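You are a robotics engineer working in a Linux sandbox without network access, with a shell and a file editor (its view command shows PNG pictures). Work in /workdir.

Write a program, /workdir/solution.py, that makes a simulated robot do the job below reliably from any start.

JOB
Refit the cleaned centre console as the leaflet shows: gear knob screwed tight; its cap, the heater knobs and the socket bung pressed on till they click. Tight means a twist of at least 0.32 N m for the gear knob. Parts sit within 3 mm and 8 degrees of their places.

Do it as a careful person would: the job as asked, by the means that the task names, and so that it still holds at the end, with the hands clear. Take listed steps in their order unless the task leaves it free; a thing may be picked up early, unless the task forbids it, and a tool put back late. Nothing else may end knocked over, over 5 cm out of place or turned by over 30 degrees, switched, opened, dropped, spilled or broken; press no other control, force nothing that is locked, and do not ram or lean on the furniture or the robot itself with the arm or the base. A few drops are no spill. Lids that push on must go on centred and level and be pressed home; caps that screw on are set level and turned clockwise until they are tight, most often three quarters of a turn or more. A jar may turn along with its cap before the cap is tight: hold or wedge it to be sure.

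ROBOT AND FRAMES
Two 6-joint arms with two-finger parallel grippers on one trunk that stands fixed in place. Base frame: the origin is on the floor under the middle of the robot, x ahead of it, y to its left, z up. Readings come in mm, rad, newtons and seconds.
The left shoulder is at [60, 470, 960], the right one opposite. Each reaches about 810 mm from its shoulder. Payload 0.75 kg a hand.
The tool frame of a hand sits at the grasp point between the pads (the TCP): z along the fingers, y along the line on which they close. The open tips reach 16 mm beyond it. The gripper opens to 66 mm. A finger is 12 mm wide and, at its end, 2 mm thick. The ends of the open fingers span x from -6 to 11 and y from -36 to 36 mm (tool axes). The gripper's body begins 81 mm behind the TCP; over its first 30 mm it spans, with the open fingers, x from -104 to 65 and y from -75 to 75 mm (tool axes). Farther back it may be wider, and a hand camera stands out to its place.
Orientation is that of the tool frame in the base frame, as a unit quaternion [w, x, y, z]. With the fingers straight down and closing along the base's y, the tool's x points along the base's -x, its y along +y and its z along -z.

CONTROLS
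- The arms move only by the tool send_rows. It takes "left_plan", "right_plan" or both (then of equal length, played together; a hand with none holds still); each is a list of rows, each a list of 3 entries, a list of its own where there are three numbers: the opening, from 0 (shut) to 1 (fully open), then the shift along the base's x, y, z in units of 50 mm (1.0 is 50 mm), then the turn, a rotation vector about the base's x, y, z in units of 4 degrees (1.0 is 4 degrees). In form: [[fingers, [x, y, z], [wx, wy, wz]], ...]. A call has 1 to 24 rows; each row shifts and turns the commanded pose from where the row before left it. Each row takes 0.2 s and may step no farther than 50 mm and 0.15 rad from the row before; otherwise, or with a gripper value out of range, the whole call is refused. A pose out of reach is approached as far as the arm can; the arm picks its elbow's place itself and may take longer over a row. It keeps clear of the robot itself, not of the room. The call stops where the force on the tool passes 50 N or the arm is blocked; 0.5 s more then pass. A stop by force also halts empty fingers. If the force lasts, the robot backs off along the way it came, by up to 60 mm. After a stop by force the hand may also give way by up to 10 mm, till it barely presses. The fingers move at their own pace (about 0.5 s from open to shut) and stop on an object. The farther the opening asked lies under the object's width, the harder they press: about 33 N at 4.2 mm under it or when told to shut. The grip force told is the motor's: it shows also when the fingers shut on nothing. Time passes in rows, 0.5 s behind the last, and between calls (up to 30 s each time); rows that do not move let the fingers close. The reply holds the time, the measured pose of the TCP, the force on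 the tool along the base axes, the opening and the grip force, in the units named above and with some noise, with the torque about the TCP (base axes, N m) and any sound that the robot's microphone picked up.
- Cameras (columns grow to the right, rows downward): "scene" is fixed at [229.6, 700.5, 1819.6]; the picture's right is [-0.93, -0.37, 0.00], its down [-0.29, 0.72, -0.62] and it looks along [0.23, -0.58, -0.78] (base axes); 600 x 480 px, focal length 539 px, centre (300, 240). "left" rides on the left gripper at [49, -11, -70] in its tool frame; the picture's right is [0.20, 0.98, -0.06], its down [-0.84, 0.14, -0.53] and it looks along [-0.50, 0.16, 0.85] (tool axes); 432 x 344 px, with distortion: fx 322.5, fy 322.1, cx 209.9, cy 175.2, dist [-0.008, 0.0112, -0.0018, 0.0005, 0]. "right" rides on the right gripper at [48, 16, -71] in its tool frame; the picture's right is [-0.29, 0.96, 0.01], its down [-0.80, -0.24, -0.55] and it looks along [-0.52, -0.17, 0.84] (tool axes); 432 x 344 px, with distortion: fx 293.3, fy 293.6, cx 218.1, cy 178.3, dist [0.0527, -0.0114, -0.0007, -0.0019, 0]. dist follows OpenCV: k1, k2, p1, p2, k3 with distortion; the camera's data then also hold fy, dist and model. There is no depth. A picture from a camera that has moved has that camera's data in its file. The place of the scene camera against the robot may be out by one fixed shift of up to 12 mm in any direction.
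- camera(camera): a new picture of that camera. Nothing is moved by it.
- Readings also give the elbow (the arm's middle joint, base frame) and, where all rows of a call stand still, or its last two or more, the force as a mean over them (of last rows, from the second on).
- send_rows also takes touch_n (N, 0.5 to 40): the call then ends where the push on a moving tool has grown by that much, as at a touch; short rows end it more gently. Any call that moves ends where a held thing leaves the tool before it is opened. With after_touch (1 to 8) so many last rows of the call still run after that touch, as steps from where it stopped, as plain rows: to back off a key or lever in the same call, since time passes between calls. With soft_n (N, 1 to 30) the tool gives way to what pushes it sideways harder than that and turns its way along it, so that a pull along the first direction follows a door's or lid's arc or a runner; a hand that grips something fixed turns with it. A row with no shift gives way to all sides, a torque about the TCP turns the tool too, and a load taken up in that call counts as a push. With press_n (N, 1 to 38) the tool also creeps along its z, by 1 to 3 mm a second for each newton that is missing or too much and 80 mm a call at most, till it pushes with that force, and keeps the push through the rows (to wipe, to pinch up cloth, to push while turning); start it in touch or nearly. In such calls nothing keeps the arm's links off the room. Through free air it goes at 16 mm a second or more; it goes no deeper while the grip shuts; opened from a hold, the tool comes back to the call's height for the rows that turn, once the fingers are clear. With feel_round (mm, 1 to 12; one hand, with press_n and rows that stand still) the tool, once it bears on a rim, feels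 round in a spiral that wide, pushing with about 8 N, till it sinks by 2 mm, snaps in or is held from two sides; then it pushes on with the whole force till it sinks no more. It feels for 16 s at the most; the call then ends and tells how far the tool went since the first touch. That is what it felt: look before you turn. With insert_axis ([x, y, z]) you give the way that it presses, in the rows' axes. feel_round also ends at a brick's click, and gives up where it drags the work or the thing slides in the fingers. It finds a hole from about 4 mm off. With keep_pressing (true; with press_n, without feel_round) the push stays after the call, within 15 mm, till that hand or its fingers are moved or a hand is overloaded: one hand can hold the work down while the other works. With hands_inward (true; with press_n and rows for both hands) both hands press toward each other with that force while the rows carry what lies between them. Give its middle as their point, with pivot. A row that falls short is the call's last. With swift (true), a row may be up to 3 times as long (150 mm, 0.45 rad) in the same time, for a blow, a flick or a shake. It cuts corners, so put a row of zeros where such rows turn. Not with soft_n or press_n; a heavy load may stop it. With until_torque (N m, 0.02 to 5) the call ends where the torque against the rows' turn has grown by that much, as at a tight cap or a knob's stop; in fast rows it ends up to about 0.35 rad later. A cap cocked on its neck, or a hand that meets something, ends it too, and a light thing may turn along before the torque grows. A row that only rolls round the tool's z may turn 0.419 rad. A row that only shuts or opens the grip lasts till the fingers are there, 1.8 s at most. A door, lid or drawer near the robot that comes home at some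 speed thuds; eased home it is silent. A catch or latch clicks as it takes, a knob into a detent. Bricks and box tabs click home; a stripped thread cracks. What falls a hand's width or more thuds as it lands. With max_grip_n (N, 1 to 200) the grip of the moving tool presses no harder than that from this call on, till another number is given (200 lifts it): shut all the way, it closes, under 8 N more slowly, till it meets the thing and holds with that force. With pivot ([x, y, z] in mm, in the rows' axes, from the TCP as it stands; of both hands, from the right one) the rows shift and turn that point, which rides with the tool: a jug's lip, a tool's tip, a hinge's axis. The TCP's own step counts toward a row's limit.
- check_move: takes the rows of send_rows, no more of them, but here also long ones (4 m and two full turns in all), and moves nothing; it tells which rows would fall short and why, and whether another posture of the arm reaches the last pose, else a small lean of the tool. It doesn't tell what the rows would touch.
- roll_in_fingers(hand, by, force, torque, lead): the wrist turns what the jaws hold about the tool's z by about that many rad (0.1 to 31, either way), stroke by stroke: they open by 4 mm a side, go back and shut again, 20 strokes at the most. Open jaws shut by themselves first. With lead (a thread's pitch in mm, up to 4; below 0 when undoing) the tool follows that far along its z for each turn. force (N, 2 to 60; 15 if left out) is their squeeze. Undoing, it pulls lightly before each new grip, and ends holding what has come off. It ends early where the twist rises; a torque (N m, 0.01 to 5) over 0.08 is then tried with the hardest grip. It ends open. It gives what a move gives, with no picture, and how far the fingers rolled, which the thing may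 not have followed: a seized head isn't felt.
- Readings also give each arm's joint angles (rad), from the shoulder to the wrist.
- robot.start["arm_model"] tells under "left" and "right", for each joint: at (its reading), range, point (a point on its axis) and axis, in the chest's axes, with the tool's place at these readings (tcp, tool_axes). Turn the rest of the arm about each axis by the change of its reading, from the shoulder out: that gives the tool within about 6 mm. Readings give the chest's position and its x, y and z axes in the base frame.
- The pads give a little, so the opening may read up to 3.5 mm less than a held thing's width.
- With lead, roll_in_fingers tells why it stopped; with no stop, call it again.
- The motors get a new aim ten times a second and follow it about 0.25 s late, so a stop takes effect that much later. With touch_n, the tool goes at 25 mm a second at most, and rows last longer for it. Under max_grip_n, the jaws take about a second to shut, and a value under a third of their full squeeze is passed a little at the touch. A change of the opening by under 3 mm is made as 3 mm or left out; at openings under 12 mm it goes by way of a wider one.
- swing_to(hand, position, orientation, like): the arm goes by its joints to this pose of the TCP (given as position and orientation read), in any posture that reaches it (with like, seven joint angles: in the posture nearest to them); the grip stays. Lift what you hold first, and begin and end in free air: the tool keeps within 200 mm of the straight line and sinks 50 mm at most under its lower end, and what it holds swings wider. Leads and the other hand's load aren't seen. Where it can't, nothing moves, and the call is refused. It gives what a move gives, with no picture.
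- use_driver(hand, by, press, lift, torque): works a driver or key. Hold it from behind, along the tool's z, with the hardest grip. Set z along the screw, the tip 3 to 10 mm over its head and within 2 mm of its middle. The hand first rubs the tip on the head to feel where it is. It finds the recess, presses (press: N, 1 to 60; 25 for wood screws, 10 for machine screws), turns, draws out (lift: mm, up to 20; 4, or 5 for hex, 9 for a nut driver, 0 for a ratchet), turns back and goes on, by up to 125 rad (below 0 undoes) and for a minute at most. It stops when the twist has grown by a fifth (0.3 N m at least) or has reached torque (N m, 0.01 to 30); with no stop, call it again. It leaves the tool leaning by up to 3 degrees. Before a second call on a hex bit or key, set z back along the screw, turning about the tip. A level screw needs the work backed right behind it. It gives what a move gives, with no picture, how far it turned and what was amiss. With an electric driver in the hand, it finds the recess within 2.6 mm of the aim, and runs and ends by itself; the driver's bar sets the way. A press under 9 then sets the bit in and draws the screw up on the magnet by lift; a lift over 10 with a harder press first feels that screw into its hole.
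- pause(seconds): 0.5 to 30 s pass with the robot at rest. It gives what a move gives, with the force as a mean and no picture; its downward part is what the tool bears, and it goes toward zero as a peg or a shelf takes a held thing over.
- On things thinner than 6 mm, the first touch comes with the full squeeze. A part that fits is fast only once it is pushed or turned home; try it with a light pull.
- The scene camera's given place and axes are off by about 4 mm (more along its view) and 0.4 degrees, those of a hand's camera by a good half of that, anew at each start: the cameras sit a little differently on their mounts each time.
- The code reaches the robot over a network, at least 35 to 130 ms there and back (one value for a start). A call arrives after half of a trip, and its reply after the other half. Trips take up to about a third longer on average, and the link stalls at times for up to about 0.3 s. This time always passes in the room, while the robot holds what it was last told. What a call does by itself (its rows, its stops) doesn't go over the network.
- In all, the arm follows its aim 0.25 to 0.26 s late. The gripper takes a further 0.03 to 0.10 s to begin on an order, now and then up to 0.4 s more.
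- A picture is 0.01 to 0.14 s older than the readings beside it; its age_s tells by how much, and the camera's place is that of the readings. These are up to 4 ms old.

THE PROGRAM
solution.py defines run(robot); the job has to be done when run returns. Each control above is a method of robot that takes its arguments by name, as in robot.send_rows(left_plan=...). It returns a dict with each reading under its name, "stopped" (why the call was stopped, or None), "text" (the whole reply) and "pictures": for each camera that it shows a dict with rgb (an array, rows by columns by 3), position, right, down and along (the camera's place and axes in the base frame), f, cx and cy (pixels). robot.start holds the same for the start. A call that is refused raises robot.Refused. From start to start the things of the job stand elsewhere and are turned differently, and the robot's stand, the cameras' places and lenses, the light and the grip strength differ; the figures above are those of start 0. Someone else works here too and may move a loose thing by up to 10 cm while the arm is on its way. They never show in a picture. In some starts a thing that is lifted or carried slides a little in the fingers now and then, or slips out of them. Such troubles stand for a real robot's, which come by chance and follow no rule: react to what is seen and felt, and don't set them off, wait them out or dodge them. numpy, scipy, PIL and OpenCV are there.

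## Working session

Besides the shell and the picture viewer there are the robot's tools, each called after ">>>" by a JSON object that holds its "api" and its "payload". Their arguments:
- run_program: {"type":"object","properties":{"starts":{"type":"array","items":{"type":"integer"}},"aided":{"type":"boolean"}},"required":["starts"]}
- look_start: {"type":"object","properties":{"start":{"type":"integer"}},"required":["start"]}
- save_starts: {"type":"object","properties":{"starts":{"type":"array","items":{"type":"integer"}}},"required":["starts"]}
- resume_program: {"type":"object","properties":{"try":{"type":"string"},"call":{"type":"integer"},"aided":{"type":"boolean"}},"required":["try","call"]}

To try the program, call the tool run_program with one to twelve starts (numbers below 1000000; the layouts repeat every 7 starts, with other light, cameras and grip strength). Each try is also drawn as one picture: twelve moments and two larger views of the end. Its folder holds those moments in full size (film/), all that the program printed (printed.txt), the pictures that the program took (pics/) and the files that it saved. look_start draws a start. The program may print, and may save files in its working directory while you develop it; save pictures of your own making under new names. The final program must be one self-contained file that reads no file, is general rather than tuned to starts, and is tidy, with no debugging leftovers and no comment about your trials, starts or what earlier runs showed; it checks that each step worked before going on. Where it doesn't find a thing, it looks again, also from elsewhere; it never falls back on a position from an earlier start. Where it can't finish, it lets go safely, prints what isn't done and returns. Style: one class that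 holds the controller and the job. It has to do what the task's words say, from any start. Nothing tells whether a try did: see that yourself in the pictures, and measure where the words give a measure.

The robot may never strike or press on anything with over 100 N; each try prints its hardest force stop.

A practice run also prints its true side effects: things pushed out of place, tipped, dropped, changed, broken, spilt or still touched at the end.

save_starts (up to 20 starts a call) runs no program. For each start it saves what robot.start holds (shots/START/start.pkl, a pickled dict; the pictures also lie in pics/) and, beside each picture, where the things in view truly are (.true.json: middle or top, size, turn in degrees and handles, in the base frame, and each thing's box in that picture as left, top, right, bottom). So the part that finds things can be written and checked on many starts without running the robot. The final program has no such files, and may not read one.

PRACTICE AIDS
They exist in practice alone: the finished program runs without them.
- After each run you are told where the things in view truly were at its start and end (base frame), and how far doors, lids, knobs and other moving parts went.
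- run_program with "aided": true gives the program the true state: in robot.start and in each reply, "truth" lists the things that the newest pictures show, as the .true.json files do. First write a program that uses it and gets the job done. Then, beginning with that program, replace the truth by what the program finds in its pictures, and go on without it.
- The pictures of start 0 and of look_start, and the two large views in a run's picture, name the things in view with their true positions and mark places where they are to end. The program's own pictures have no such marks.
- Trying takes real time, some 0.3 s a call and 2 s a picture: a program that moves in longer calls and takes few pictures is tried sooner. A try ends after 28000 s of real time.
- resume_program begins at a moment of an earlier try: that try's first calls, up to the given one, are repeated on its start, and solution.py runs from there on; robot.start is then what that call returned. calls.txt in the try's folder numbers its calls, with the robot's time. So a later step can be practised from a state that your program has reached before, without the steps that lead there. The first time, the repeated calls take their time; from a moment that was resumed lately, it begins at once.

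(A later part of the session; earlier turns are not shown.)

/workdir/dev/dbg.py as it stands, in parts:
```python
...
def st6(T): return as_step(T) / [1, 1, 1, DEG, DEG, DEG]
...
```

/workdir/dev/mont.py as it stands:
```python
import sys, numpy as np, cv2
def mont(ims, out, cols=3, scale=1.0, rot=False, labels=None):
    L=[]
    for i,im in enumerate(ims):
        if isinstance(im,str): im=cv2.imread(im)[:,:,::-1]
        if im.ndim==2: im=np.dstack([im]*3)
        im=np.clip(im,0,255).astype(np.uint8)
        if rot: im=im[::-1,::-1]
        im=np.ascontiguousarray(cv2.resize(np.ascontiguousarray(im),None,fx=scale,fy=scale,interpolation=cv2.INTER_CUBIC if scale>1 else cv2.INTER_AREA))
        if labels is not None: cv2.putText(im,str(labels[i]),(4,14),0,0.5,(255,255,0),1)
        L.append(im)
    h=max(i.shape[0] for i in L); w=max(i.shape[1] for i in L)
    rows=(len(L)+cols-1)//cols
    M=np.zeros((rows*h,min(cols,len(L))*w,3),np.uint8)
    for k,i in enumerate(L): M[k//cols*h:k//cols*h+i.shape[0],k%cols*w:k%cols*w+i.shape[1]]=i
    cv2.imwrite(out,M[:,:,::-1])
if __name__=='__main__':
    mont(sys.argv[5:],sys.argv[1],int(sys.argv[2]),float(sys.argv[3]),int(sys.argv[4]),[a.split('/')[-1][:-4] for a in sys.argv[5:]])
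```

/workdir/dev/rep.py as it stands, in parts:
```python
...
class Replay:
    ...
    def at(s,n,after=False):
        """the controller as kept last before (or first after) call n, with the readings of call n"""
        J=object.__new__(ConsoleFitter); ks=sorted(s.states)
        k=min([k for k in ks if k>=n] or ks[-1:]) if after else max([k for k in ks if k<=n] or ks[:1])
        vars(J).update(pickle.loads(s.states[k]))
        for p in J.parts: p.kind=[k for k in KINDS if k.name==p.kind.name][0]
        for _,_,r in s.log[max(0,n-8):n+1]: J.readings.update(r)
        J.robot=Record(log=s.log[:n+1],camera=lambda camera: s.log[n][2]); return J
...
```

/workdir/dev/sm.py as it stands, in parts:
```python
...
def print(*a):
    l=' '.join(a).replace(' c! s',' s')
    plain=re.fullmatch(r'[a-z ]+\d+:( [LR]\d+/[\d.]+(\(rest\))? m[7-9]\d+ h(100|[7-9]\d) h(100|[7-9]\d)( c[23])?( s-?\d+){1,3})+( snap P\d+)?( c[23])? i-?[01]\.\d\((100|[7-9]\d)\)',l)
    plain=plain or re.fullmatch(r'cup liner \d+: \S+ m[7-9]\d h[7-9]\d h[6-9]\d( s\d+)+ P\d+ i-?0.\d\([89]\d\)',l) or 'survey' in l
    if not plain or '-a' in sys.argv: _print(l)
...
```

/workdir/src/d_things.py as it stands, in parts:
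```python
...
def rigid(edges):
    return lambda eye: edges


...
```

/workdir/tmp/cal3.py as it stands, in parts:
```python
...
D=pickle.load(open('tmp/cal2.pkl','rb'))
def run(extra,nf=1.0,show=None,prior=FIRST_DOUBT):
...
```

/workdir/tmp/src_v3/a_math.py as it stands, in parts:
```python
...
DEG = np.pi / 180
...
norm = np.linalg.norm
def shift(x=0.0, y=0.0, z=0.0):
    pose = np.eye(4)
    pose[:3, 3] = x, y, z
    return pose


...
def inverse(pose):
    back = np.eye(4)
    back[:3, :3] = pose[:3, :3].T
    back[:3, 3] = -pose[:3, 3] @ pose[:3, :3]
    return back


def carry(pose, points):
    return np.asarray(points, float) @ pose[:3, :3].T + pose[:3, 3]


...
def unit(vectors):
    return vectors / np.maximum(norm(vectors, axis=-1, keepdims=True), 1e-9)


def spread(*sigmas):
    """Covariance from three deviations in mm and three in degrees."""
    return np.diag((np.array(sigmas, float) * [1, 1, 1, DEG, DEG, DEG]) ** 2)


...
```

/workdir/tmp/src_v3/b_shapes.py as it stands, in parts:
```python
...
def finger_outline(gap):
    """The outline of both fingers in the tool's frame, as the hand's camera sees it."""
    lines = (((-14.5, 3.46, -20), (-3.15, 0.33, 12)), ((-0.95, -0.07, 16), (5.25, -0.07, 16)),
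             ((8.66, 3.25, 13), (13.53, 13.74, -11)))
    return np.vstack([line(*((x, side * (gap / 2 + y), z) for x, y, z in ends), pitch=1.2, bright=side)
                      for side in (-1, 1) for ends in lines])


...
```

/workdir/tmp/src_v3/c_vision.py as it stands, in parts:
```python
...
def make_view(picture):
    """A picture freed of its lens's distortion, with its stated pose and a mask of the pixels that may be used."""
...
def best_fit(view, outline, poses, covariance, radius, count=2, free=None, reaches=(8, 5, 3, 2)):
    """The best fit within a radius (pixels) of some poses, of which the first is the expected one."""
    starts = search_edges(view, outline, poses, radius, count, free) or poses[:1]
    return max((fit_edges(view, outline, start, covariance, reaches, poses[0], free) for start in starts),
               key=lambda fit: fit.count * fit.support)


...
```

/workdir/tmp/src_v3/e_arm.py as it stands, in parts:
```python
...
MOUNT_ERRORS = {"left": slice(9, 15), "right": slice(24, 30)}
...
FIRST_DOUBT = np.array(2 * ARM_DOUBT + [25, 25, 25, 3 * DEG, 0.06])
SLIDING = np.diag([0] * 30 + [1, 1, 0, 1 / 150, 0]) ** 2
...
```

View /workdir/tmp/a.jpg

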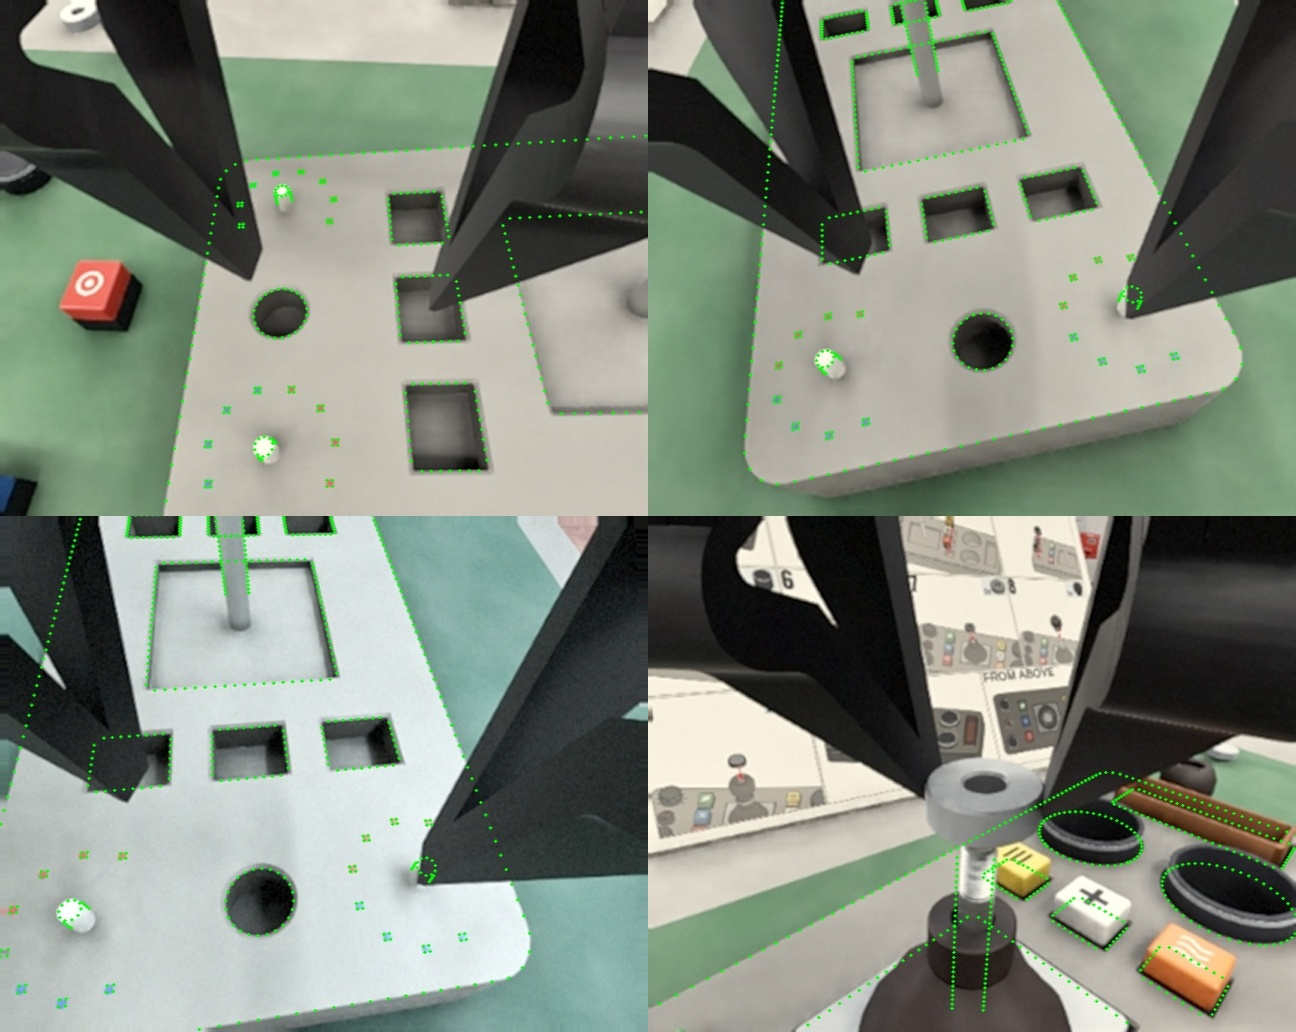

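```bash
cd /workdir; cat > tmp/t34.py <<'E'
import sys; sys.path[:0]=['dev','tmp']
from rep import *
from cal3 import run,D
np.set_printoptions(precision=2)
for f in ('028_start34','028_start29'):
    for s in D[f]['S']:
        if s['angles'] is not None and s['n']<150: print(f,s['n'],s['hand'],s['con']['centre'],s['con']['yaw'],s['angles'],s['head'],s['miss']/[1,1,1,DEG,DEG,DEG])
import io,contextlib
for f in D:
    b=io.StringIO()
    with contextlib.redirect_stdout(b): run(lambda s:np.zeros((6,1)),show=f)
    print(f,b.getvalue().split('\n')[2])
E
python tmp/t34.py
```

```text
028_start34 5 left [533.0, -30.0, 785.0] -69.0 [-0.8   0.51  1.19 -0.    1.43 -0.08] [-1.  1. -1.  0. -1. -1.] [-12.43 -23.63   0.39  -0.    -0.01   1.5 ]
028_start34 7 left [533.0, -30.0, 785.0] -69.0 [-0.73  0.92  0.85 -0.01  1.41 -0.91] [ 1.  1. -1. -1. -1. -1.] [-13.3  -22.88  -0.42   0.09  -0.1    1.52]
028_start34 9 left [533.0, -30.0, 785.0] -69.0 [-0.71  0.85  1.02 -0.01  1.31  0.87] [ 1. -1.  1.  1. -1.  1.] [ -9.65 -24.6   -1.11   0.33   0.03   1.49]
028_start34 11 left [533.0, -30.0, 785.0] -69.0 [-0.8   0.46  1.65  0.03  0.64 -0.08] [-1. -1.  1.  1. -1. -1.] [ -9.98 -22.98   0.26   0.01   0.04   1.46]
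028_start34 14 right [533.0, -30.0, 785.0] -69.0 [0.62 0.83 0.63 0.   1.69 0.06] [ 1.  1. -1.  1.  1.  1.] [ -9.16 -23.58  -0.06   0.12  -0.22   1.34]
028_start34 16 right [533.0, -30.0, 785.0] -69.0 [ 0.55  1.03  0.59 -0.05  1.46 -0.82] [-1.  1. -1. -1. -1. -1.] [ -9.56 -23.23  -0.56   0.02  -0.05   1.6 ]
028_start34 18 right [533.0, -30.0, 785.0] -69.0 [ 0.62  1.    0.68 -0.13  1.35  1.  ] [ 1. -1.  1. -1. -1.  1.] [ -9.78 -23.42  -0.64  -0.01  -0.07   1.46]
028_start34 20 right [533.0, -30.0, 785.0] -69.0 [ 0.7   0.4   1.71 -0.09  0.56  0.15] [ 1. -1.  1.  1. -1. -1.] [ -9.72 -24.34  -0.48   0.01  -0.12   1.44]
028_start34 96 left [533.0, -30.0, 785.0] -69.0 [-0.62  0.98  0.85 -0.19  1.14  0.63] [-1.  1.  1.  1. -1.  1.] [ -8.4  -23.46   0.13   0.3    0.07   1.43]
028_start34 131 left [539.0, -32.0, 785.0] -70.0 [-0.59  0.85  1.02 -0.23  1.07  0.68] [ 1. -1.  1. -1. -1.  1.] [ -4.94 -18.41  -0.38   0.17   0.18   0.48]
028_start34 133 left [539.0, -32.0, 785.0] -70.0 [-0.72  0.98  0.72  0.05  1.34 -0.42] [-1.  1. -1.  1.  1. -1.] [ -7.38 -17.05   0.38   0.18  -0.1    0.45]
028_start34 149 left [539.0, -32.0, 785.0] -70.0 [-0.81  1.02  0.75  0.25  1.29 -1.25] [-1.  1.  1. -1. -1.  1.] [ -9.14 -16.92   0.08   0.15   0.07   0.59]
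028_start29 6 left [504.0, -127.0, 789.0] -76.0 [-0.97  0.74  0.77  0.01  1.53 -0.09] [-1.  1. -1.  1.  1. -1.] [-7.47 -6.67  0.19  0.03 -0.02  1.28]
028_start29 8 left [504.0, -127.0, 789.0] -76.0 [-0.9   1.03  0.61  0.07  1.38 -1.  ] [ 1.  1. -1.  1. -1. -1.] [-7.84 -6.23 -0.06  0.31 -0.02  1.24]
028_start29 10 left [504.0, -127.0, 789.0] -76.0 [-0.82  1.06  0.56 -0.07  1.48  0.9 ] [ 1.  1. -1. -1.  1.  1.] [-6.41 -7.4  -0.39  0.11 -0.02  1.17]
028_start29 12 left [504.0, -127.0, 789.0] -76.0 [-0.92  0.57  1.39 -0.03  0.71 -0.06] [-1. -1.  1.  1. -1. -1.] [-7.5  -7.2   0.49  0.18 -0.04  1.2 ]
028_start29 15 right [504.0, -127.0, 789.0] -76.0 [ 0.54  0.43  1.35 -0.    1.37  0.1 ] [ 1.  1. -1. -1. -1.  1.] [-7.56 -7.88 -0.2  -0.02  0.04  1.27]
028_start29 17 right [504.0, -127.0, 789.0] -76.0 [ 0.41  0.68  1.3  -0.04  1.2  -0.92] [-1.  1. -1. -1. -1. -1.] [-7.72 -8.02  0.46 -0.14  0.2   1.35]
028_start29 19 right [504.0, -127.0, 789.0] -76.0 [ 0.43  0.77  1.15 -0.03  1.27  0.84] [ 1.  1. -1.  1.  1.  1.] [-7.39 -7.64  0.04 -0.03  0.08  1.29]
028_start29 21 right [504.0, -127.0, 789.0] -76.0 [ 0.6   0.23  2.   -0.13  0.53  0.11] [ 1. -1.  1. -1. -1. -1.] [-6.99 -7.43 -0.04 -0.08 -0.02  1.1 ]
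028_start29 97 left [504.0, -127.0, 789.0] -76.0 [-0.71  1.02  0.78 -0.39  0.93  0.75] [-1.  1. -1.  1. -1.  1.] [-6.85 -7.8   0.02  0.01 -0.02  1.11]
028_start29 111 left [505.0, -129.0, 789.0] -77.0 [-0.67  0.87  1.03 -0.45  0.84  0.84] [ 1. -1.  1. -1. -1.  1.] [-5.53 -6.93  0.33  0.05  0.03  1.09]
028_start29 130 right [505.0, -129.0, 789.0] -77.0 [ 0.88  0.97  0.83 -0.22  1.15  0.63] [-1.  1.  1.  1. -1.  1.] [-6.23 -7.   -0.19 -0.01  0.04  0.88]
028_start29 146 right [506.0, -126.0, 789.0] -77.0 [ 0.9   0.85  1.01 -0.25  1.08  0.68] [ 1. -1.  1. -1. -1.  1.] [-7.87 -4.81 -0.47  0.24  0.02  0.46]
027_start16 9 left 0 chi 3 [ 1.24  0.3   1.02  0.13 -0.08  0.13] [-0.56  0.99  0.66 -0.14  1.33  0.97]
027_start17 11 left 0 chi 2 [ 0.75 -0.37 -0.03 -0.47  0.08 -0.19] [-0.63  1.13  0.63 -0.6   1.09  1.38]
027_start18 9 left 0 chi 2 [ 0.73 -0.15 -0.27  0.01  0.12 -0.03] [-0.62  1.06  0.55  0.04  1.55  0.87]
027_start19 9 left 0 chi 1 [-0.09  0.1  -0.36 -0.01  0.16  0.09] [-0.66  0.77  1.07 -0.    1.3   0.89]
027_start20 9 left 0 chi 2 [ 0.81 -0.73  0.2   0.24 -0.15 -0.08] [-0.71  0.85  1.   -0.    1.32  0.84]
027_start21 11 left 0 chi 2 [ 0.68 -0.44 -0.19  0.07  0.07  0.02] [-0.7   1.02  0.59  0.    1.53  0.81]
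027_start22 10 left 0 chi 1 [ 0.27 -0.42 -0.34  0.09 -0.08 -0.03] [-0.81  1.01  0.67 -0.11  1.42  0.89]
028_start23 9 left 0 chi 3 [ 1.06  0.55  0.67 -0.08  0.02  0.15] [-0.57  1.02  0.64 -0.14  1.36  0.97]
028_start24 11 left 0 chi 5 [ 0.13 -0.16  0.43  0.02  0.26 -0.01] [-0.63  1.13  0.62 -0.59  1.1   1.37]
028_start25 9 left 0 chi 0 [ 0.05  0.17  0.06  0.07  0.05 -0.04] [-0.62  1.    0.67  0.04  1.49  0.86]
028_start26 9 left 0 chi 1 [-0.04 -0.03 -0.77  0.01  0.24 -0.05] [-0.66  0.79  1.03 -0.01  1.32  0.9 ]
028_start27 9 left 0 chi 3 [ 0.49 -0.02 -0.35  0.1  -0.09  0.13] [-0.71  0.81  1.03 -0.01  1.34  0.84]
028_start28 9 left 0 chi 2 [ 0.47 -0.6  -0.59 -0.17  0.17 -0.01] [-0.69  0.97  0.69  0.01  1.48  0.82]
028_start29 10 left 0 chi 32 [ 4.25 -1.65  0.35 -0.3  -0.22 -0.11] [-0.82  1.06  0.56 -0.07  1.48  0.9 ]
028_start30 9 left 0 chi 2 [ 0.75  0.08  1.13 -0.17 -0.07  0.04] [-0.56  1.02  0.63 -0.14  1.36  0.98]
028_start31 11 left 0 chi 5 [0.01 0.5  0.97 0.32 0.2  0.28] [-0.64  1.14  0.62 -0.59  1.09  1.35]
028_start32 9 left 0 chi 1 [ 0.5  -0.21  0.07 -0.05 -0.14 -0.01] [-0.63  1.    0.65  0.04  1.5   0.86]
028_start33 9 left 0 chi 3 [ 0.96 -0.56  0.58 -0.07 -0.14 -0.02] [-0.67  0.79  1.02 -0.01  1.33  0.89]
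028_start34 9 left 0 chi 58 [ 5.36 -0.89  0.21  0.14 -0.25  0.06] [-0.71  0.85  1.02 -0.01  1.31  0.87]
```

```bash
cd /workdir; cat > tmp/t34.py <<'E'
import sys; sys.path[:0]=['dev','tmp']
from rep import *
from cal3 import D
np.set_printoptions(precision=1)
def est(d,use):
    x=d['first']-d['est']; P=np.diag(FIRST_DOUBT**2)
    for s in d['S']:
        if not use(s): continue
        H=s['J']; v=s['miss']-H@x; best=None
        for sl,pen in ((0.03,0),(0.7,1.5),(5,3)) if s['angles'] is not None and s['n']>40 else ((0,0),):
            Q=P+SLIDING*sl**2; Sg=H@Q@H.T+s['noise']; chi=v@np.linalg.solve(Sg,v); c=0.5*(chi+np.linalg.slogdet(Sg)[1])+pen
            if best is None or c<best[0]: best=(c,Q,Sg)
        c,Q,Sg=best; K=np.linalg.solve(Sg,H@Q).T; x=x+K@v; P=Q-K@H@Q
    return x+d['est'],np.sqrt(np.diag(P))
for f,d in D.items():
    a,sa=est(d,lambda s:s['angles'] is None); b,sb=est(d,lambda s:s['angles'] is not None)
    print(f,*[ (h[0],a[m][:3],(b-a)[m][:3],sb[m][:3]) for h,m in MOUNT_ERRORS.items()])
for f in ('028_start34','028_start29','028_start27'):
    for s in D[f]['S']:
        if s['angles'] is None and s['hand']=='left': print(f,st6(inverse(s['pose'])@inverse(s['mount'])).round(2).tolist(),np.sqrt(np.diag(s['noise']))[:3].round(2).tolist())
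E
python tmp/t34.py | sed 's/array//g'; grep -n "def finger_outline" -B25 -A25 src/b_shapes.py
```

```text
027_start16 ('l', ([0.9, 1.9, 1.9]), ([-0.1, -0.3, -0.8]), ([0.4, 0.3, 0.6])) ('r', ([ 1.6, -1.7, -2.2]), ([0.4, 0.2, 0.5]), ([0.2, 0.2, 0.6]))
027_start17 ('l', ([-0.4,  2.1, -3.9]), ([ 0.5, -0.3,  0.8]), ([0.6, 0.4, 0.8])) ('r', ([-0.9, -2.8, -1. ]), ([0.4, 0.1, 1.2]), ([0.2, 0.2, 0.6]))
027_start18 ('l', ([ 0.6,  0.9, -3.3]), ([ 0.4, -0.1,  0.8]), ([0.3, 0.3, 0.6])) ('r', ([ 0.1, -1.3,  0.2]), ([ 0.1,  0. , -0.4]), ([0.3, 0.2, 0.5]))
027_start19 ('l', ([2.7, 0.5, 2.3]), ([-0. , -0.3,  0.1]), ([0.2, 0.3, 0.7])) ('r', ([ 4.7, -2.2, -3.7]), ([ 0.1,  0. , -0.2]), ([0.2, 0.2, 0.5]))
027_start20 ('l', ([ 0.7,  1.6, -4.1]), ([ 0.3, -0. ,  0.6]), ([0.3, 0.2, 0.6])) ('r', ([ 0.1, -2.7, -1.7]), ([0.3, 0.2, 0.2]), ([0.3, 0.3, 0.7]))
027_start21 ('l', ([ 2.5,  2.1, -5.1]), ([ 0.2, -0. , -0.2]), ([0.3, 0.2, 0.6])) ('r', ([ 0.9, -1.7, -0.9]), ([ 0.2,  0.1, -0.6]), ([0.3, 0.3, 0.7]))
027_start22 ('l', ([-0.6,  4.8,  0.7]), ([ 0.1,  0.4, -0.5]), ([0.3, 0.3, 0.5])) ('r', ([ 1.3, -0.5, -0.9]), ([ 0. , -0.1, -0.4]), ([0.2, 0.2, 0.6]))
028_start23 ('l', ([-1. , -0.5,  0.5]), ([0. , 0. , 0.3]), ([0.3, 0.3, 0.6])) ('r', ([ 2. , -2.1,  0.2]), ([0.5, 0. , 0.7]), ([0.2, 0.2, 0.6]))
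028_start24 ('l', ([-2.4,  2.9,  4. ]), ([ 0.2, -0.3,  0. ]), ([0.7, 0.4, 0.9])) ('r', ([-0.2, -1.8,  0.6]), ([ 0.5, -0.1, -0.3]), ([0.2, 0.2, 0.5]))
028_start25 ('l', ([-1.5,  0. ,  1.5]), ([ 0.1, -0.2,  0.1]), ([0.3, 0.3, 0.5])) ('r', ([ 1.4,  0.1, -3. ]), ([ 0.1, -0.2,  0.7]), ([0.2, 0.2, 0.5]))
028_start26 ('l', ([ 3.3,  1.2, -2.3]), ([ 0.1, -0.2,  0.1]), ([0.2, 0.3, 0.7])) ('r', ([ 0. , -2.4, -1.2]), ([ 0.2,  0.2, -0.6]), ([0.2, 0.2, 0.5]))
028_start27 ('l', ([-0.9,  1.5,  2.4]), ([0.3, 0. , 0.5]), ([0.2, 0.2, 0.8])) ('r', ([ 1.1, -2.6, -1.6]), ([0.2, 0. , 1.2]), ([0.3, 0.3, 1. ]))
028_start28 ('l', ([-1.6,  2.4,  3.3]), ([ 0.1, -0.1, -0.4]), ([0.3, 0.2, 0.5])) ('r', ([ 1.4, -0.9, -2.3]), ([0.1, 0.3, 0. ]), ([0.3, 0.3, 0.6]))
028_start29 ('l', ([ 0.7,  3.6, -5.7]), ([ 1.1, -0.6, -0.4]), ([0.3, 0.3, 0.8])) ('r', ([ 1.5, -1.8, -0.5]), ([ 0.3,  0.3, -0.2]), ([0.2, 0.2, 0.7]))
028_start30 ('l', ([-2.2,  2.9,  3.3]), ([ 0.1, -0.2,  0.1]), ([0.3, 0.3, 0.5])) ('r', ([-0.6, -1.9,  1.9]), ([ 0.2,  0.1, -0.1]), ([0.2, 0.2, 0.5]))
028_start31 ('l', ([-0.3, -1. , -2.2]), ([-0.3, -0.3, -1.1]), ([0.6, 0.4, 0.8])) ('r', ([-0.8, -0.6, -0.4]), ([0.2, 0. , 0.2]), ([0.2, 0.2, 0.6]))
028_start32 ('l', ([-0.4,  2.9, -1.5]), ([0.2, 0.3, 0.1]), ([0.3, 0.3, 0.9])) ('r', ([-0.2, -0. , -3.4]), ([ 0.2, -0. ,  0.3]), ([0.3, 0.3, 0.7]))
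028_start33 ('l', ([-0.8,  1.5, -3.5]), ([ 0.3, -0.2,  0.3]), ([0.2, 0.3, 0.7])) ('r', ([-1.2, -1.9,  3.6]), ([ 0.1,  0.1, -1.6]), ([0.2, 0.2, 0.5]))
028_start34 ('l', ([-2.5,  2.7, -1.8]), ([ 2.7, -2.3, -5.2]), ([0.3, 0.2, 0.7])) ('r', ([-1.2, -5.3,  5. ]), ([0.5, 0.2, 0.1]), ([0.3, 0.3, 0.8]))
028_start34 [-2.6, 3.16, -1.35, -0.14, -0.01, 0.43] [0.23, 0.23, 0.54]
028_start34 [-2.59, 2.42, -2.03, -0.19, -0.07, 0.46] [0.29, 0.22, 0.66]
028_start34 [-2.55, 3.2, -1.62, -0.17, -0.04, 0.56] [0.23, 0.23, 0.52]
028_start34 [-0.61, 0.81, -7.15, 0.13, -0.04, 0.11] [0.35, 0.23, 0.81]
028_start34 [-2.53, 3.26, -1.65, 0.01, 0.03, 0.68] [0.22, 0.22, 0.51]
028_start34 [-2.51, 3.25, -1.69, 0.01, 0.03, 0.69] [0.22, 0.23, 0.51]
028_start29 [-0.86, 5.76, -0.42, -0.14, -0.04, 0.51] [0.2, 0.22, 0.53]
028_start29 [-0.63, 4.85, -1.64, -0.2, -0.03, 0.52] [0.23, 0.2, 0.62]
028_start29 [1.24, 2.89, -7.55, -0.1, 0.08, -0.01] [0.18, 0.19, 0.42]
028_start29 [1.22, 2.92, -7.38, -0.06, 0.15, 0.05] [0.24, 0.19, 0.6]
028_start29 [1.27, 2.88, -7.69, -0.01, 0.17, -0.0] [0.18, 0.19, 0.42]
028_start29 [1.26, 2.91, -7.62, 0.02, 0.15, 0.0] [0.18, 0.18, 0.42]
028_start27 [-0.93, 1.47, 2.42, -0.07, 0.02, 0.02] [0.18, 0.18, 0.38]
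028_start27 [-0.95, 1.5, 2.51, -0.05, 0.03, 0.06] [0.2, 0.17, 0.43]
028_start27 [-0.94, 1.47, 2.45, -0.11, 0.06, 0.01] [0.18, 0.18, 0.39]
028_start27 [-0.85, 1.48, 2.45, -0.04, 0.13, 0.07] [0.23, 0.18, 0.49]
028_start27 [-0.93, 1.46, 2.35, -0.07, 0.11, 0.01] [0.18, 0.18, 0.39]
028_start27 [-0.94, 1.45, 2.44, -0.09, 0.09, -0.01] [0.18, 0.18, 0.38]
34-        arcs[:, :2] += np.sign(arcs[:, :2]) * [a, b]
35-        rows.append(arcs)
36-    rows = np.vstack(rows)
37-    rows[:, :3] += x, y, z
38-    return rows
39-
40-
41-def outward(loop):
42-    return np.column_stack([loop[:, 4], -loop[:, 3], np.zeros(len(loop))])
43-
44-
45-def slant(loop, eye):
46-    """For each point of a level loop, how far the eye is outside it for each mm that it is above."""
47-    sight = eye - loop[:, :3]
48-    return (sight * outward(loop)).sum(1) / np.maximum(sight[:, 2], 1e-3)
49-
50-
51-def rod_sides(x, y, low, high, radius, eye, **style):
52-    """The two sides of an upright cylinder as seen from the eye."""
53-    towards = np.arctan2(eye[1] - y, eye[0] - x)
54-    half = np.arccos(min(radius / max(np.hypot(eye[0] - x, eye[1] - y), 1e-6), 1))
55-    (x0, y0), (x1, y1) = ((x + radius * np.cos(a), y + radius * np.sin(a)) for a in (towards + half, towards - half))
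56-    return np.vstack([line((x0, y0, low), (x0, y0, high), **style), line((x1, y1, high), (x1, y1, low), **style)])
57-
58-
59:def finger_outline(gap):
60-    """The outline of both fingers in the tool's frame, as the hand's camera sees it."""
61-    lines = (((-14.5, 3.46, -20), (-3.15, 0.33, 12)), ((-0.95, -0.07, 16), (5.25, -0.07, 16)),
62-             ((8.66, 3.25, 13), (13.53, 13.74, -11)))
63-    return np.vstack([line(*((x, side * (gap / 2 + y), z) for x, y, z in ends), pitch=1.2, bright=side)
64-                      for side in (-1, 1) for ends in lines])
65-
66-
67-def finger_hulls(gap):
68-    """Convex pieces in the tool's frame that cover the fingers and their feet."""
69-    finger = [(-1.73, 0, 16), (8.05, 0, 16), (8.05, 1.95, 16), (-1.73, 1.95, 16), (-31, 8, -66), (-31, 38, -66),
70-              (19, 5.2, -38), (19, 25.6, -38), (19, 8, -66), (19, 38, -66)]
71-    foot = [(x, y, z) for x, z in ((14, -28), (22, -33), (26, -43), (26, -62), (0, -62)) for y in (6.5, 30)]
72-    return [(np.array(piece, float) + [0, gap / 2, 0]) * [1, side, 1] for side in (-1, 1) for piece in (finger, foot)]
73-
74-
75-def make_solid(half_x, half_y, *profile):
76-    """A profile of (radius, height, shade of the next face) swept round a rectangle, which may be a point.
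77-
78-    The profile runs outward along the bottom, up the outside and inward over the top.
79-    """
80-    table = np.array(profile, float)
81-    corners, shade = table[:, :2], table[:-1, 2]
82-    run = unit(np.diff(corners, axis=0))
83-    if half_x:
84-        ring = oblong(0, 0, 0, half_x, half_y, min(half_x / 6, 2), (half_x + half_y) / 11)
```

```bash
cd /workdir; sed -n 26,175p src/c_vision.py
```

```text
    """Unit lines of sight of pixels, in the camera's frame."""
    return unit(np.pad((np.array(pixels) - view.centre) / view.focal, ((0, 0), (0, 1)), constant_values=1))


def sample(image, pixels):
    """Values of an image between its pixels."""
    flat = np.asarray(pixels, np.float32).reshape(-1, 2)
    padded = np.zeros((-(-max(len(flat), 1) // 512) * 512, 2), np.float32)
    padded[:len(flat)] = flat
    values = cv2.remap(image, padded.reshape(-1, 512, 2), None, cv2.INTER_LINEAR, borderMode=cv2.BORDER_REPLICATE)
    return values.reshape(len(padded), -1)[:len(flat)].reshape(np.shape(pixels)[:-1] + image.shape[2:])


def cells(view, pixels):
    """Rows and columns of pixels; those outside the picture go to its border."""
    return tuple(np.clip(pixels[..., 1 - axis] + 0.5, 0, view.free.shape[axis] - 1).astype(int) for axis in (0, 1))


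def usable(view, pixels, free=None):
    """Which pixels lie in the picture and are not masked."""
    return (view.free if free is None else free)[cells(view, pixels)] > 0


def blot(view, mask, points, margin, value=0):
    """Paints the hull of points (camera frame), widened by a margin in pixels, into a mask."""
    points = points[points[:, 2] > 3]
    if len(points) > 2:
        hull = cv2.convexHull(np.rint(project(view, points)).astype(np.int32))
        cv2.fillConvexPoly(mask, hull, value)
        if margin >= 1:
            cv2.polylines(mask, [hull], True, value, int(2 * margin))


def edge_pixels(view, pose, edges):
    """Pixels and picture normals of edges: rows of point, tangent, bright side and weight."""
    points = carry(pose, edges[:, :3])
    pixels = project(view, points)
    along = unit(project(view, points + 0.05 * edges[:, 3:6] @ pose[:3, :3].T) - pixels)
    pixels[points[:, 2] < 10] = -1e4
    return pixels, np.column_stack([along[:, 1], -along[:, 0]])


def edge_candidates(view, pixels, normals, bright, reach):
    """Offsets along each normal of the three clearest steps in colour, and how clear they are (0 to 1)."""
    pitch = 0.5 if reach < 6 else 1.0
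    offsets = np.arange(-reach - 2 * pitch, reach + 2.1 * pitch, pitch)
    line = pixels[:, None] + offsets[:, None] * normals[:, None]
    side = 1.3 * normals[:, None, ::-1] * [1, -1]
    profile = (sample(view.soft, line) + sample(view.soft, line + side) + sample(view.soft, line - side)) / 3
    slope = (profile[:, 2:] - profile[:, :-2]) / (2 * pitch)
    size = np.sqrt((slope ** 2).mean(-1))
    size[slope.sum(-1) * bright[:, None] < 0] = 0
    before, middle, after = size[:, :-2], size[:, 1:-1], size[:, 2:]
    contrast = np.maximum(middle - 1.0, 0) / (profile[:, 2:-2].mean(-1) + 60)
    clear = np.where((middle >= before) & (middle > after), contrast / (contrast + 0.025), 0)
    where = offsets[2:-2] + pitch * np.clip(0.5 * (before - after) / np.minimum(before - 2 * middle + after, -1e-6), -1, 1)
    best = np.argsort(-clear, axis=1)[:, :3]
    return np.take_along_axis(where, best, 1), np.take_along_axis(clear, best, 1)


def fit_edges(view, outline, pose, covariance, reaches=(6, 3, 2), expected=None, free=None):
    """Moves a model (pose: in the camera's frame) onto the picture's edges.

    outline(eye) gives its edges as seen from a point. The covariance, in the model's frame, holds
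    it near the expected pose. Gives the pose, what the picture tells about it (info), how much of
    the outline was in view (seen) and the share of that which lies on edges (support).
    """
    expected = pose if expected is None else expected
    stiffness = np.linalg.inv(covariance + np.diag([1e-4] * 3 + [1e-8] * 3))
    result = Record(pose=pose, info=np.zeros((6, 6)), support=0.0, seen=0.0, count=0, strain=0.0)
    for reach in reaches:
        every = outline(inverse(pose)[:3, 3])
        pixels, normals = edge_pixels(view, pose, every)
        keep = usable(view, pixels, free)
        if keep.sum() < 8:
            return result
        edges, pixels, normals = every[keep], pixels[keep], normals[keep]
        where, clear = edge_candidates(view, pixels, normals, edges[:, 6], reach)
        rank = clear * (clear / np.maximum(clear[:, :1], 1e-6)) ** 2
        index = np.arange(len(edges))
        for width in np.maximum(reach * np.array([0.7, 0.45, 0.3, 0.2]), 0.6):
            points = carry(pose, edges[:, :3])
            misses = where - ((project(view, points) - pixels) * normals).sum(1)[:, None]
            votes = rank / (1 + (misses / width) ** 2) ** 2
            pick = votes.argmax(1)
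            miss, weight = misses[index, pick], votes[index, pick] * edges[:, 7] * 0.5
            across = normals * view.focal / points[:, 2:]
            pull = np.column_stack([across, -(across * points[:, :2]).sum(1) / points[:, 2]]) @ pose[:3, :3]
            jacobian = np.hstack([pull, np.cross(edges[:, :3], pull)])
            info = jacobian.T @ (jacobian * weight[:, None])
            away = as_step(inverse(expected) @ pose)
            pose = pose @ as_pose(np.linalg.solve(info + stiffness, jacobian.T @ (weight * miss) - stiffness @ away))
    on_edge = np.minimum(clear[index, pick] / 0.3, 1) * np.exp(-0.5 * (miss / 1.2) ** 2)
    return Record(pose=pose, info=info, support=np.average(on_edge, weights=edges[:, 7]),
                  seen=edges[:, 7].sum() / every[:, 7].sum(), count=on_edge.sum(),
                  strain=np.sqrt(away @ stiffness @ away), edges=edges, miss=miss, on_edge=on_edge)


def slope_maps(view, width):
    """For eight directions, how near (percent) each pixel is to an edge that gets brighter that way; then for either way."""
    if width not in view.slopes:
        dx, dy = (cv2.Sobel(view.soft, cv2.CV_32F, *order, scale=1 / 8) for order in ((1, 0), (0, 1)))
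        channel = (dx ** 2 + dy ** 2).argmax(-1)[..., None]
        size = np.sqrt((dx ** 2 + dy ** 2).mean(-1))
        angle = np.arctan2(np.take_along_axis(dy, channel, 2), np.take_along_axis(dx, channel, 2))[..., 0]
        contrast = np.maximum(size - 1.5, 0) / (view.soft.mean(-1) + 60)
        clear = contrast / (contrast + 0.02) * view.free
        disc = cv2.getStructuringElement(cv2.MORPH_ELLIPSE, (2 * width - 1,) * 2)
        maps = np.array([cv2.GaussianBlur(cv2.dilate(clear * np.maximum(np.cos(angle - k * np.pi / 4), 0) ** 4, disc),
                                          (0, 0), 0.5 * width) for k in range(8)], np.float32)
        either = np.maximum(maps, np.roll(maps, 4, 0))
        crossing = 0.5 * np.roll(either, 2, 0)
        view.slopes[width] = np.rint(100 * np.concatenate([maps - crossing, either - crossing])).astype(np.int8)
    return view.slopes[width]


def match_edges(view, pixels, normals, edges, width, free=None):
    """For each row of pixels that the edges may have: how well they lie on the picture's, and how much of them is in view."""
    facing = normals * np.where(edges[:, 6:7] < 0, -1, 1)
    layer = np.rint(np.arctan2(facing[:, 1], facing[:, 0]) * 4 / np.pi).astype(int) % 8 + 8 * (edges[:, 6] == 0)
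    rows, columns = cells(view, pixels)
    shown, weight = (view.free if free is None else free)[rows, columns], edges[:, 7] / edges[:, 7].sum()
    return (slope_maps(view, width)[layer, rows, columns] * shown) @ weight / 100, shown @ weight


def remembered(outline):
    """An outline that is worked out only once for all eyes in about the same direction."""
    cached = functools.cache(lambda direction: outline(400 * unit(np.array(direction))))
    return lambda eye: cached(tuple(np.rint(8 * unit(eye))))


def sweep(views, outline, rests, places, width):
    """How well a model matches the views at each of many places, in each of its rests (poses at the origin)."""
    total, seen = np.zeros((2, len(rests), len(places)))
    tiles, outline = places[:, 0] // 120 + 100 * (places[:, 1] // 120), remembered(outline)
    for view in views:
        points = carry(inverse(view.pose), places)
        shown = usable(view, project(view, points)) & (norm(points, axis=1) < view.range)
        for tile, (index, rest) in itertools.product(np.unique(tiles[shown]), enumerate(rests)):
            inside = np.flatnonzero(shown & (tiles == tile))
            pose = inverse(view.pose) @ shift(*places[inside].mean(0)) @ rest
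            edges, sharpness = outline(inverse(pose)[:3, 3]), min(view.focal[0] / norm(pose[:3, 3]), 1)
            edges = edges[::1 + len(edges) // 80]
            pixels = project(view, edges[:, :3] @ pose[:3, :3].T + points[inside, None])
            match, share = match_edges(view, pixels, edge_pixels(view, pose, edges)[1], edges, width)
            total[index, inside] += sharpness * match
            seen[index, inside] += sharpness * share
    return total / (seen + 0.15)
```

```bash
cd /workdir; cat > tmp/fing.py <<'E'
import sys; sys.path[:0]=['dev','tmp']
from rep import *
import os
np.set_printoptions(precision=1)
for f in sorted(os.listdir('runs')):
    if f[:3] not in('027','028'): continue
    R=Replay(f); J=R.at(0)
    for h in J.arms:
        out=[];gap=66
        for n,(k,kw,r) in enumerate(R.log):
            gap=r.get(h+'_finger_gap',gap)
            if k=='camera' and kw['camera']==h and len(out)<4:
                v=make_view(r['pictures'][h]); E=rigid(finger_outline(gap)); ex=inverse(J.arms[h].mount)
                way=unit(carry(ex,(0,0,10)))
                fits=[best_fit(v,E,[shift(*way*d)@ex],spread(3,3,3,.3,.3,.3),24) for d in (0,-5,5,-10,10)]
                fit=max(fits,key=lambda f:f.support); m=st6(inverse(fit.pose)@ex)
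                wrong=[g.support for g in fits if norm((g.pose-fit.pose)[:3,3])>2]
                out.append('%s %.2f/%.2f'%(m[:3],fit.support,max(wrong+[0])))
        print(f[-2:],h[0],*out)
E
python tmp/fing.py
```

```text
16 l [0.9 1.9 1.9] 0.97/0.76 [0.8 1.9 2.1] 0.89/0.00 [0.9 1.9 1.8] 0.99/0.74 [0.9 1.9 2. ] 0.97/0.70
16 r [ 1.6 -1.7 -2.3] 0.97/0.87 [ 1.6 -1.6 -2.1] 0.82/0.74 [ 1.6 -1.7 -2.2] 0.90/0.73 [ 1.5 -1.6 -2.1] 0.97/0.00
17 l [-0.4  2.1 -4. ] 0.97/0.79 [-0.5  2.2 -3.7] 0.99/0.75 [-0.4  2.1 -4. ] 0.92/0.79 [-0.4  2.2 -3.8] 0.99/0.75
17 r [-0.9 -2.8 -1.1] 0.99/0.75 [-1.  -2.8 -0.7] 0.82/0.72 [-0.9 -2.8 -1.1] 0.90/0.62 [-1.  -2.8 -0.8] 0.99/0.00
18 l [ 0.6  0.9 -3.3] 0.99/0.77 [ 0.6  0.9 -3.1] 0.94/0.70 [ 0.6  0.9 -3.3] 0.97/0.77 [ 0.6  0.9 -3.2] 0.97/0.74
18 r [ 0.1 -1.3  0.2] 0.99/0.74 [ 0.1 -1.3  0.3] 0.88/0.67 [ 0.2 -1.3 -0.1] 0.88/0.68 [ 0.1 -1.3  0.3] 0.98/0.00
19 l [2.7 0.5 2.3] 0.96/0.70 [2.8 0.5 2.2] 1.00/0.00 [2.7 0.5 2.3] 1.00/0.69 [2.5 0.6 2.9] 0.98/0.00
19 r [ 4.7 -2.2 -3.7] 0.97/0.70 [ 4.9 -2.3 -4. ] 0.94/0.71 [ 4.8 -2.2 -3.8] 0.92/0.49 [ 4.5 -2.3 -3.1] 0.96/0.73
20 l [ 0.7  1.6 -4.1] 0.99/0.85 [ 1.   1.6 -4.5] 0.99/0.83 [ 0.7  1.6 -4.1] 0.99/0.85 [ 0.5  1.7 -3.5] 0.96/0.86
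20 r [ 0.1 -2.7 -1.7] 0.95/0.78 [ 0.4 -2.6 -2.2] 0.85/0.74 [ 0.1 -2.7 -1.7] 0.86/0.71 [ 0.  -2.7 -1.3] 0.99/0.00
21 l [ 2.5  2.1 -5.2] 0.99/0.83 [ 2.5  2.1 -5.1] 0.99/0.86 [ 2.5  2.1 -5.3] 0.92/0.79 [ 2.5  2.1 -5.2] 0.96/0.85
21 r [ 0.8 -1.7 -0.8] 0.99/0.77 [ 0.9 -1.7 -0.9] 0.83/0.70 [ 0.8 -1.7 -0.9] 0.97/0.73 [ 0.9 -1.7 -0.8] 1.00/0.00
22 l [-0.6  4.8  0.7] 0.96/0.72 [-0.6  4.8  0.9] 0.94/0.62 [-0.6  4.7  0.7] 0.98/0.73 [-0.7  4.8  1.2] 0.96/0.68
22 r [ 1.3 -0.5 -0.9] 1.00/0.76 [ 1.3 -0.5 -0.9] 0.93/0.77 [ 1.3 -0.5 -1. ] 0.93/0.74 [ 1.2 -0.6 -0.6] 0.99/0.00
23 l [-1.  -0.5  0.4] 0.97/0.73 [-1.  -0.5  0.6] 0.96/0.75 [-1.  -0.5  0.5] 0.99/0.74 [-1.  -0.5  0.6] 0.99/0.00
23 r [ 2.  -2.1  0.1] 0.99/0.79 [ 2.  -2.1  0.1] 0.86/0.71 [ 2.  -2.1  0.1] 0.93/0.66 [ 2.  -2.2  0.4] 0.99/0.00
24 l [-2.4  2.9  4. ] 0.95/0.72 [-2.4  2.8  4. ] 0.98/0.75 [-2.5  2.9  4.1] 0.88/0.63 [-2.3  2.8  3.8] 0.97/0.62
24 r [-0.2 -1.8  0.7] 1.00/0.79 [-0.2 -1.8  0.6] 0.81/0.72 [-0.2 -1.8  0.6] 0.92/0.76 [-0.2 -1.9  0.8] 0.97/0.00
25 l [-1.5  0.   1.5] 0.99/0.74 [-1.4  0.   1.3] 0.90/0.70 [-1.5  0.   1.5] 0.97/0.68 [-1.5  0.1  1.7] 0.99/0.00
25 r [ 1.4  0.1 -3. ] 0.99/0.82 [ 1.4  0.1 -3. ] 0.90/0.74 [ 1.4  0.1 -3. ] 0.89/0.69 [ 1.4  0.1 -2.8] 0.98/0.86
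26 l [ 3.4  1.2 -2.4] 0.98/0.74 [ 3.3  1.2 -2.3] 0.99/0.72 [ 3.3  1.2 -2.3] 0.99/0.74 [ 3.4  1.2 -2.4] 0.99/0.73
26 r [ 0.  -2.4 -1.2] 0.95/0.70 [ 0.1 -2.4 -1.3] 0.88/0.72 [ 0.1 -2.4 -1.2] 0.90/0.80 [-0.  -2.4 -0.9] 0.97/0.73
27 l [-0.9  1.5  2.4] 1.00/0.70 [-0.9  1.5  2.5] 1.00/0.00 [-0.9  1.5  2.5] 0.99/0.69 [-0.8  1.5  2.4] 0.96/0.71
27 r [ 1.1 -2.6 -1.6] 0.94/0.79 [ 1.1 -2.6 -1.7] 0.91/0.74 [ 1.1 -2.6 -1.6] 0.89/0.75 [ 1.2 -2.5 -1.8] 0.99/0.72
28 l [-1.6  2.4  3.3] 0.99/0.78 [-1.5  2.4  3.2] 0.96/0.72 [-1.6  2.4  3.3] 0.98/0.78 [-1.8  2.5  3.8] 0.98/0.67
28 r [ 1.4 -0.9 -2.4] 0.99/0.74 [ 1.6 -0.9 -2.7] 0.90/0.71 [ 1.4 -0.9 -2.4] 0.90/0.70 [ 1.3 -1.  -1.8] 0.99/0.74
29 l [ 1.3  2.9 -7.6] 0.99/0.86 [ 1.4  2.8 -8. ] 0.94/0.77 [ 1.3  2.9 -7.6] 0.96/0.83 [ 1.2  2.9 -7.5] 0.96/0.88
29 r [ 1.5 -1.8 -0.5] 1.00/0.73 [ 1.7 -1.7 -1. ] 0.96/0.00 [ 1.5 -1.8 -0.5] 0.89/0.66 [ 1.5 -1.9 -0.4] 0.98/0.00
30 l [-2.2  2.9  3.2] 0.98/0.62 [-2.3  2.9  3.6] 0.95/0.56 [-2.2  2.9  3.2] 1.00/0.67 [-2.1  2.9  3.3] 0.98/0.00
30 r [-0.6 -1.9  1.8] 0.98/0.75 [-0.7 -1.9  2. ] 0.86/0.72 [-0.6 -1.9  1.8] 0.95/0.67 [-0.6 -1.9  1.9] 0.98/0.00
31 l [-0.3 -1.  -2.2] 0.98/0.73 [-0.4 -1.  -2. ] 0.99/0.78 [-0.3 -1.  -2.3] 0.90/0.73 [-0.3 -1.  -2.2] 0.99/0.80
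31 r [-0.8 -0.6 -0.5] 1.00/0.82 [-0.9 -0.6 -0.2] 0.83/0.72 [-0.8 -0.6 -0.6] 0.90/0.63 [-0.8 -0.6 -0.3] 1.00/0.00
32 l [-0.4  2.9 -1.6] 0.98/0.80 [-0.6  3.  -1.3] 0.95/0.78 [-0.4  2.9 -1.6] 0.98/0.77 [-0.4  2.9 -1.6] 0.98/0.00
32 r [-0.2 -0.  -3.4] 0.99/0.74 [-0.3 -0.1 -3.1] 0.87/0.70 [-0.2 -0.  -3.6] 0.91/0.70 [-0.1  0.  -3.6] 0.99/0.00
33 l [-0.8  1.5 -3.5] 0.99/0.73 [-0.6  1.5 -3.9] 0.99/0.79 [-0.8  1.5 -3.5] 1.00/0.83 [-0.9  1.5 -3.2] 0.99/0.83
33 r [-1.2 -1.9  3.7] 0.96/0.68 [-1.  -1.9  3.3] 0.93/0.00 [-1.1 -1.9  3.5] 0.89/0.69 [-1.4 -2.   4.3] 0.98/0.00
34 l [-0.3  0.6 -8.1] 0.95/0.88 [-0.5  0.7 -7.6] 0.96/0.87 [-0.3  0.6 -8.1] 0.96/0.85 [-0.4  0.6 -7.8] 0.93/0.87
34 r [-1.2 -5.3  5. ] 0.98/0.70 [-1.3 -5.3  5.4] 0.92/0.54 [-1.2 -5.3  5. ] 0.92/0.60 [-1.2 -5.3  5.2] 0.98/0.52
```

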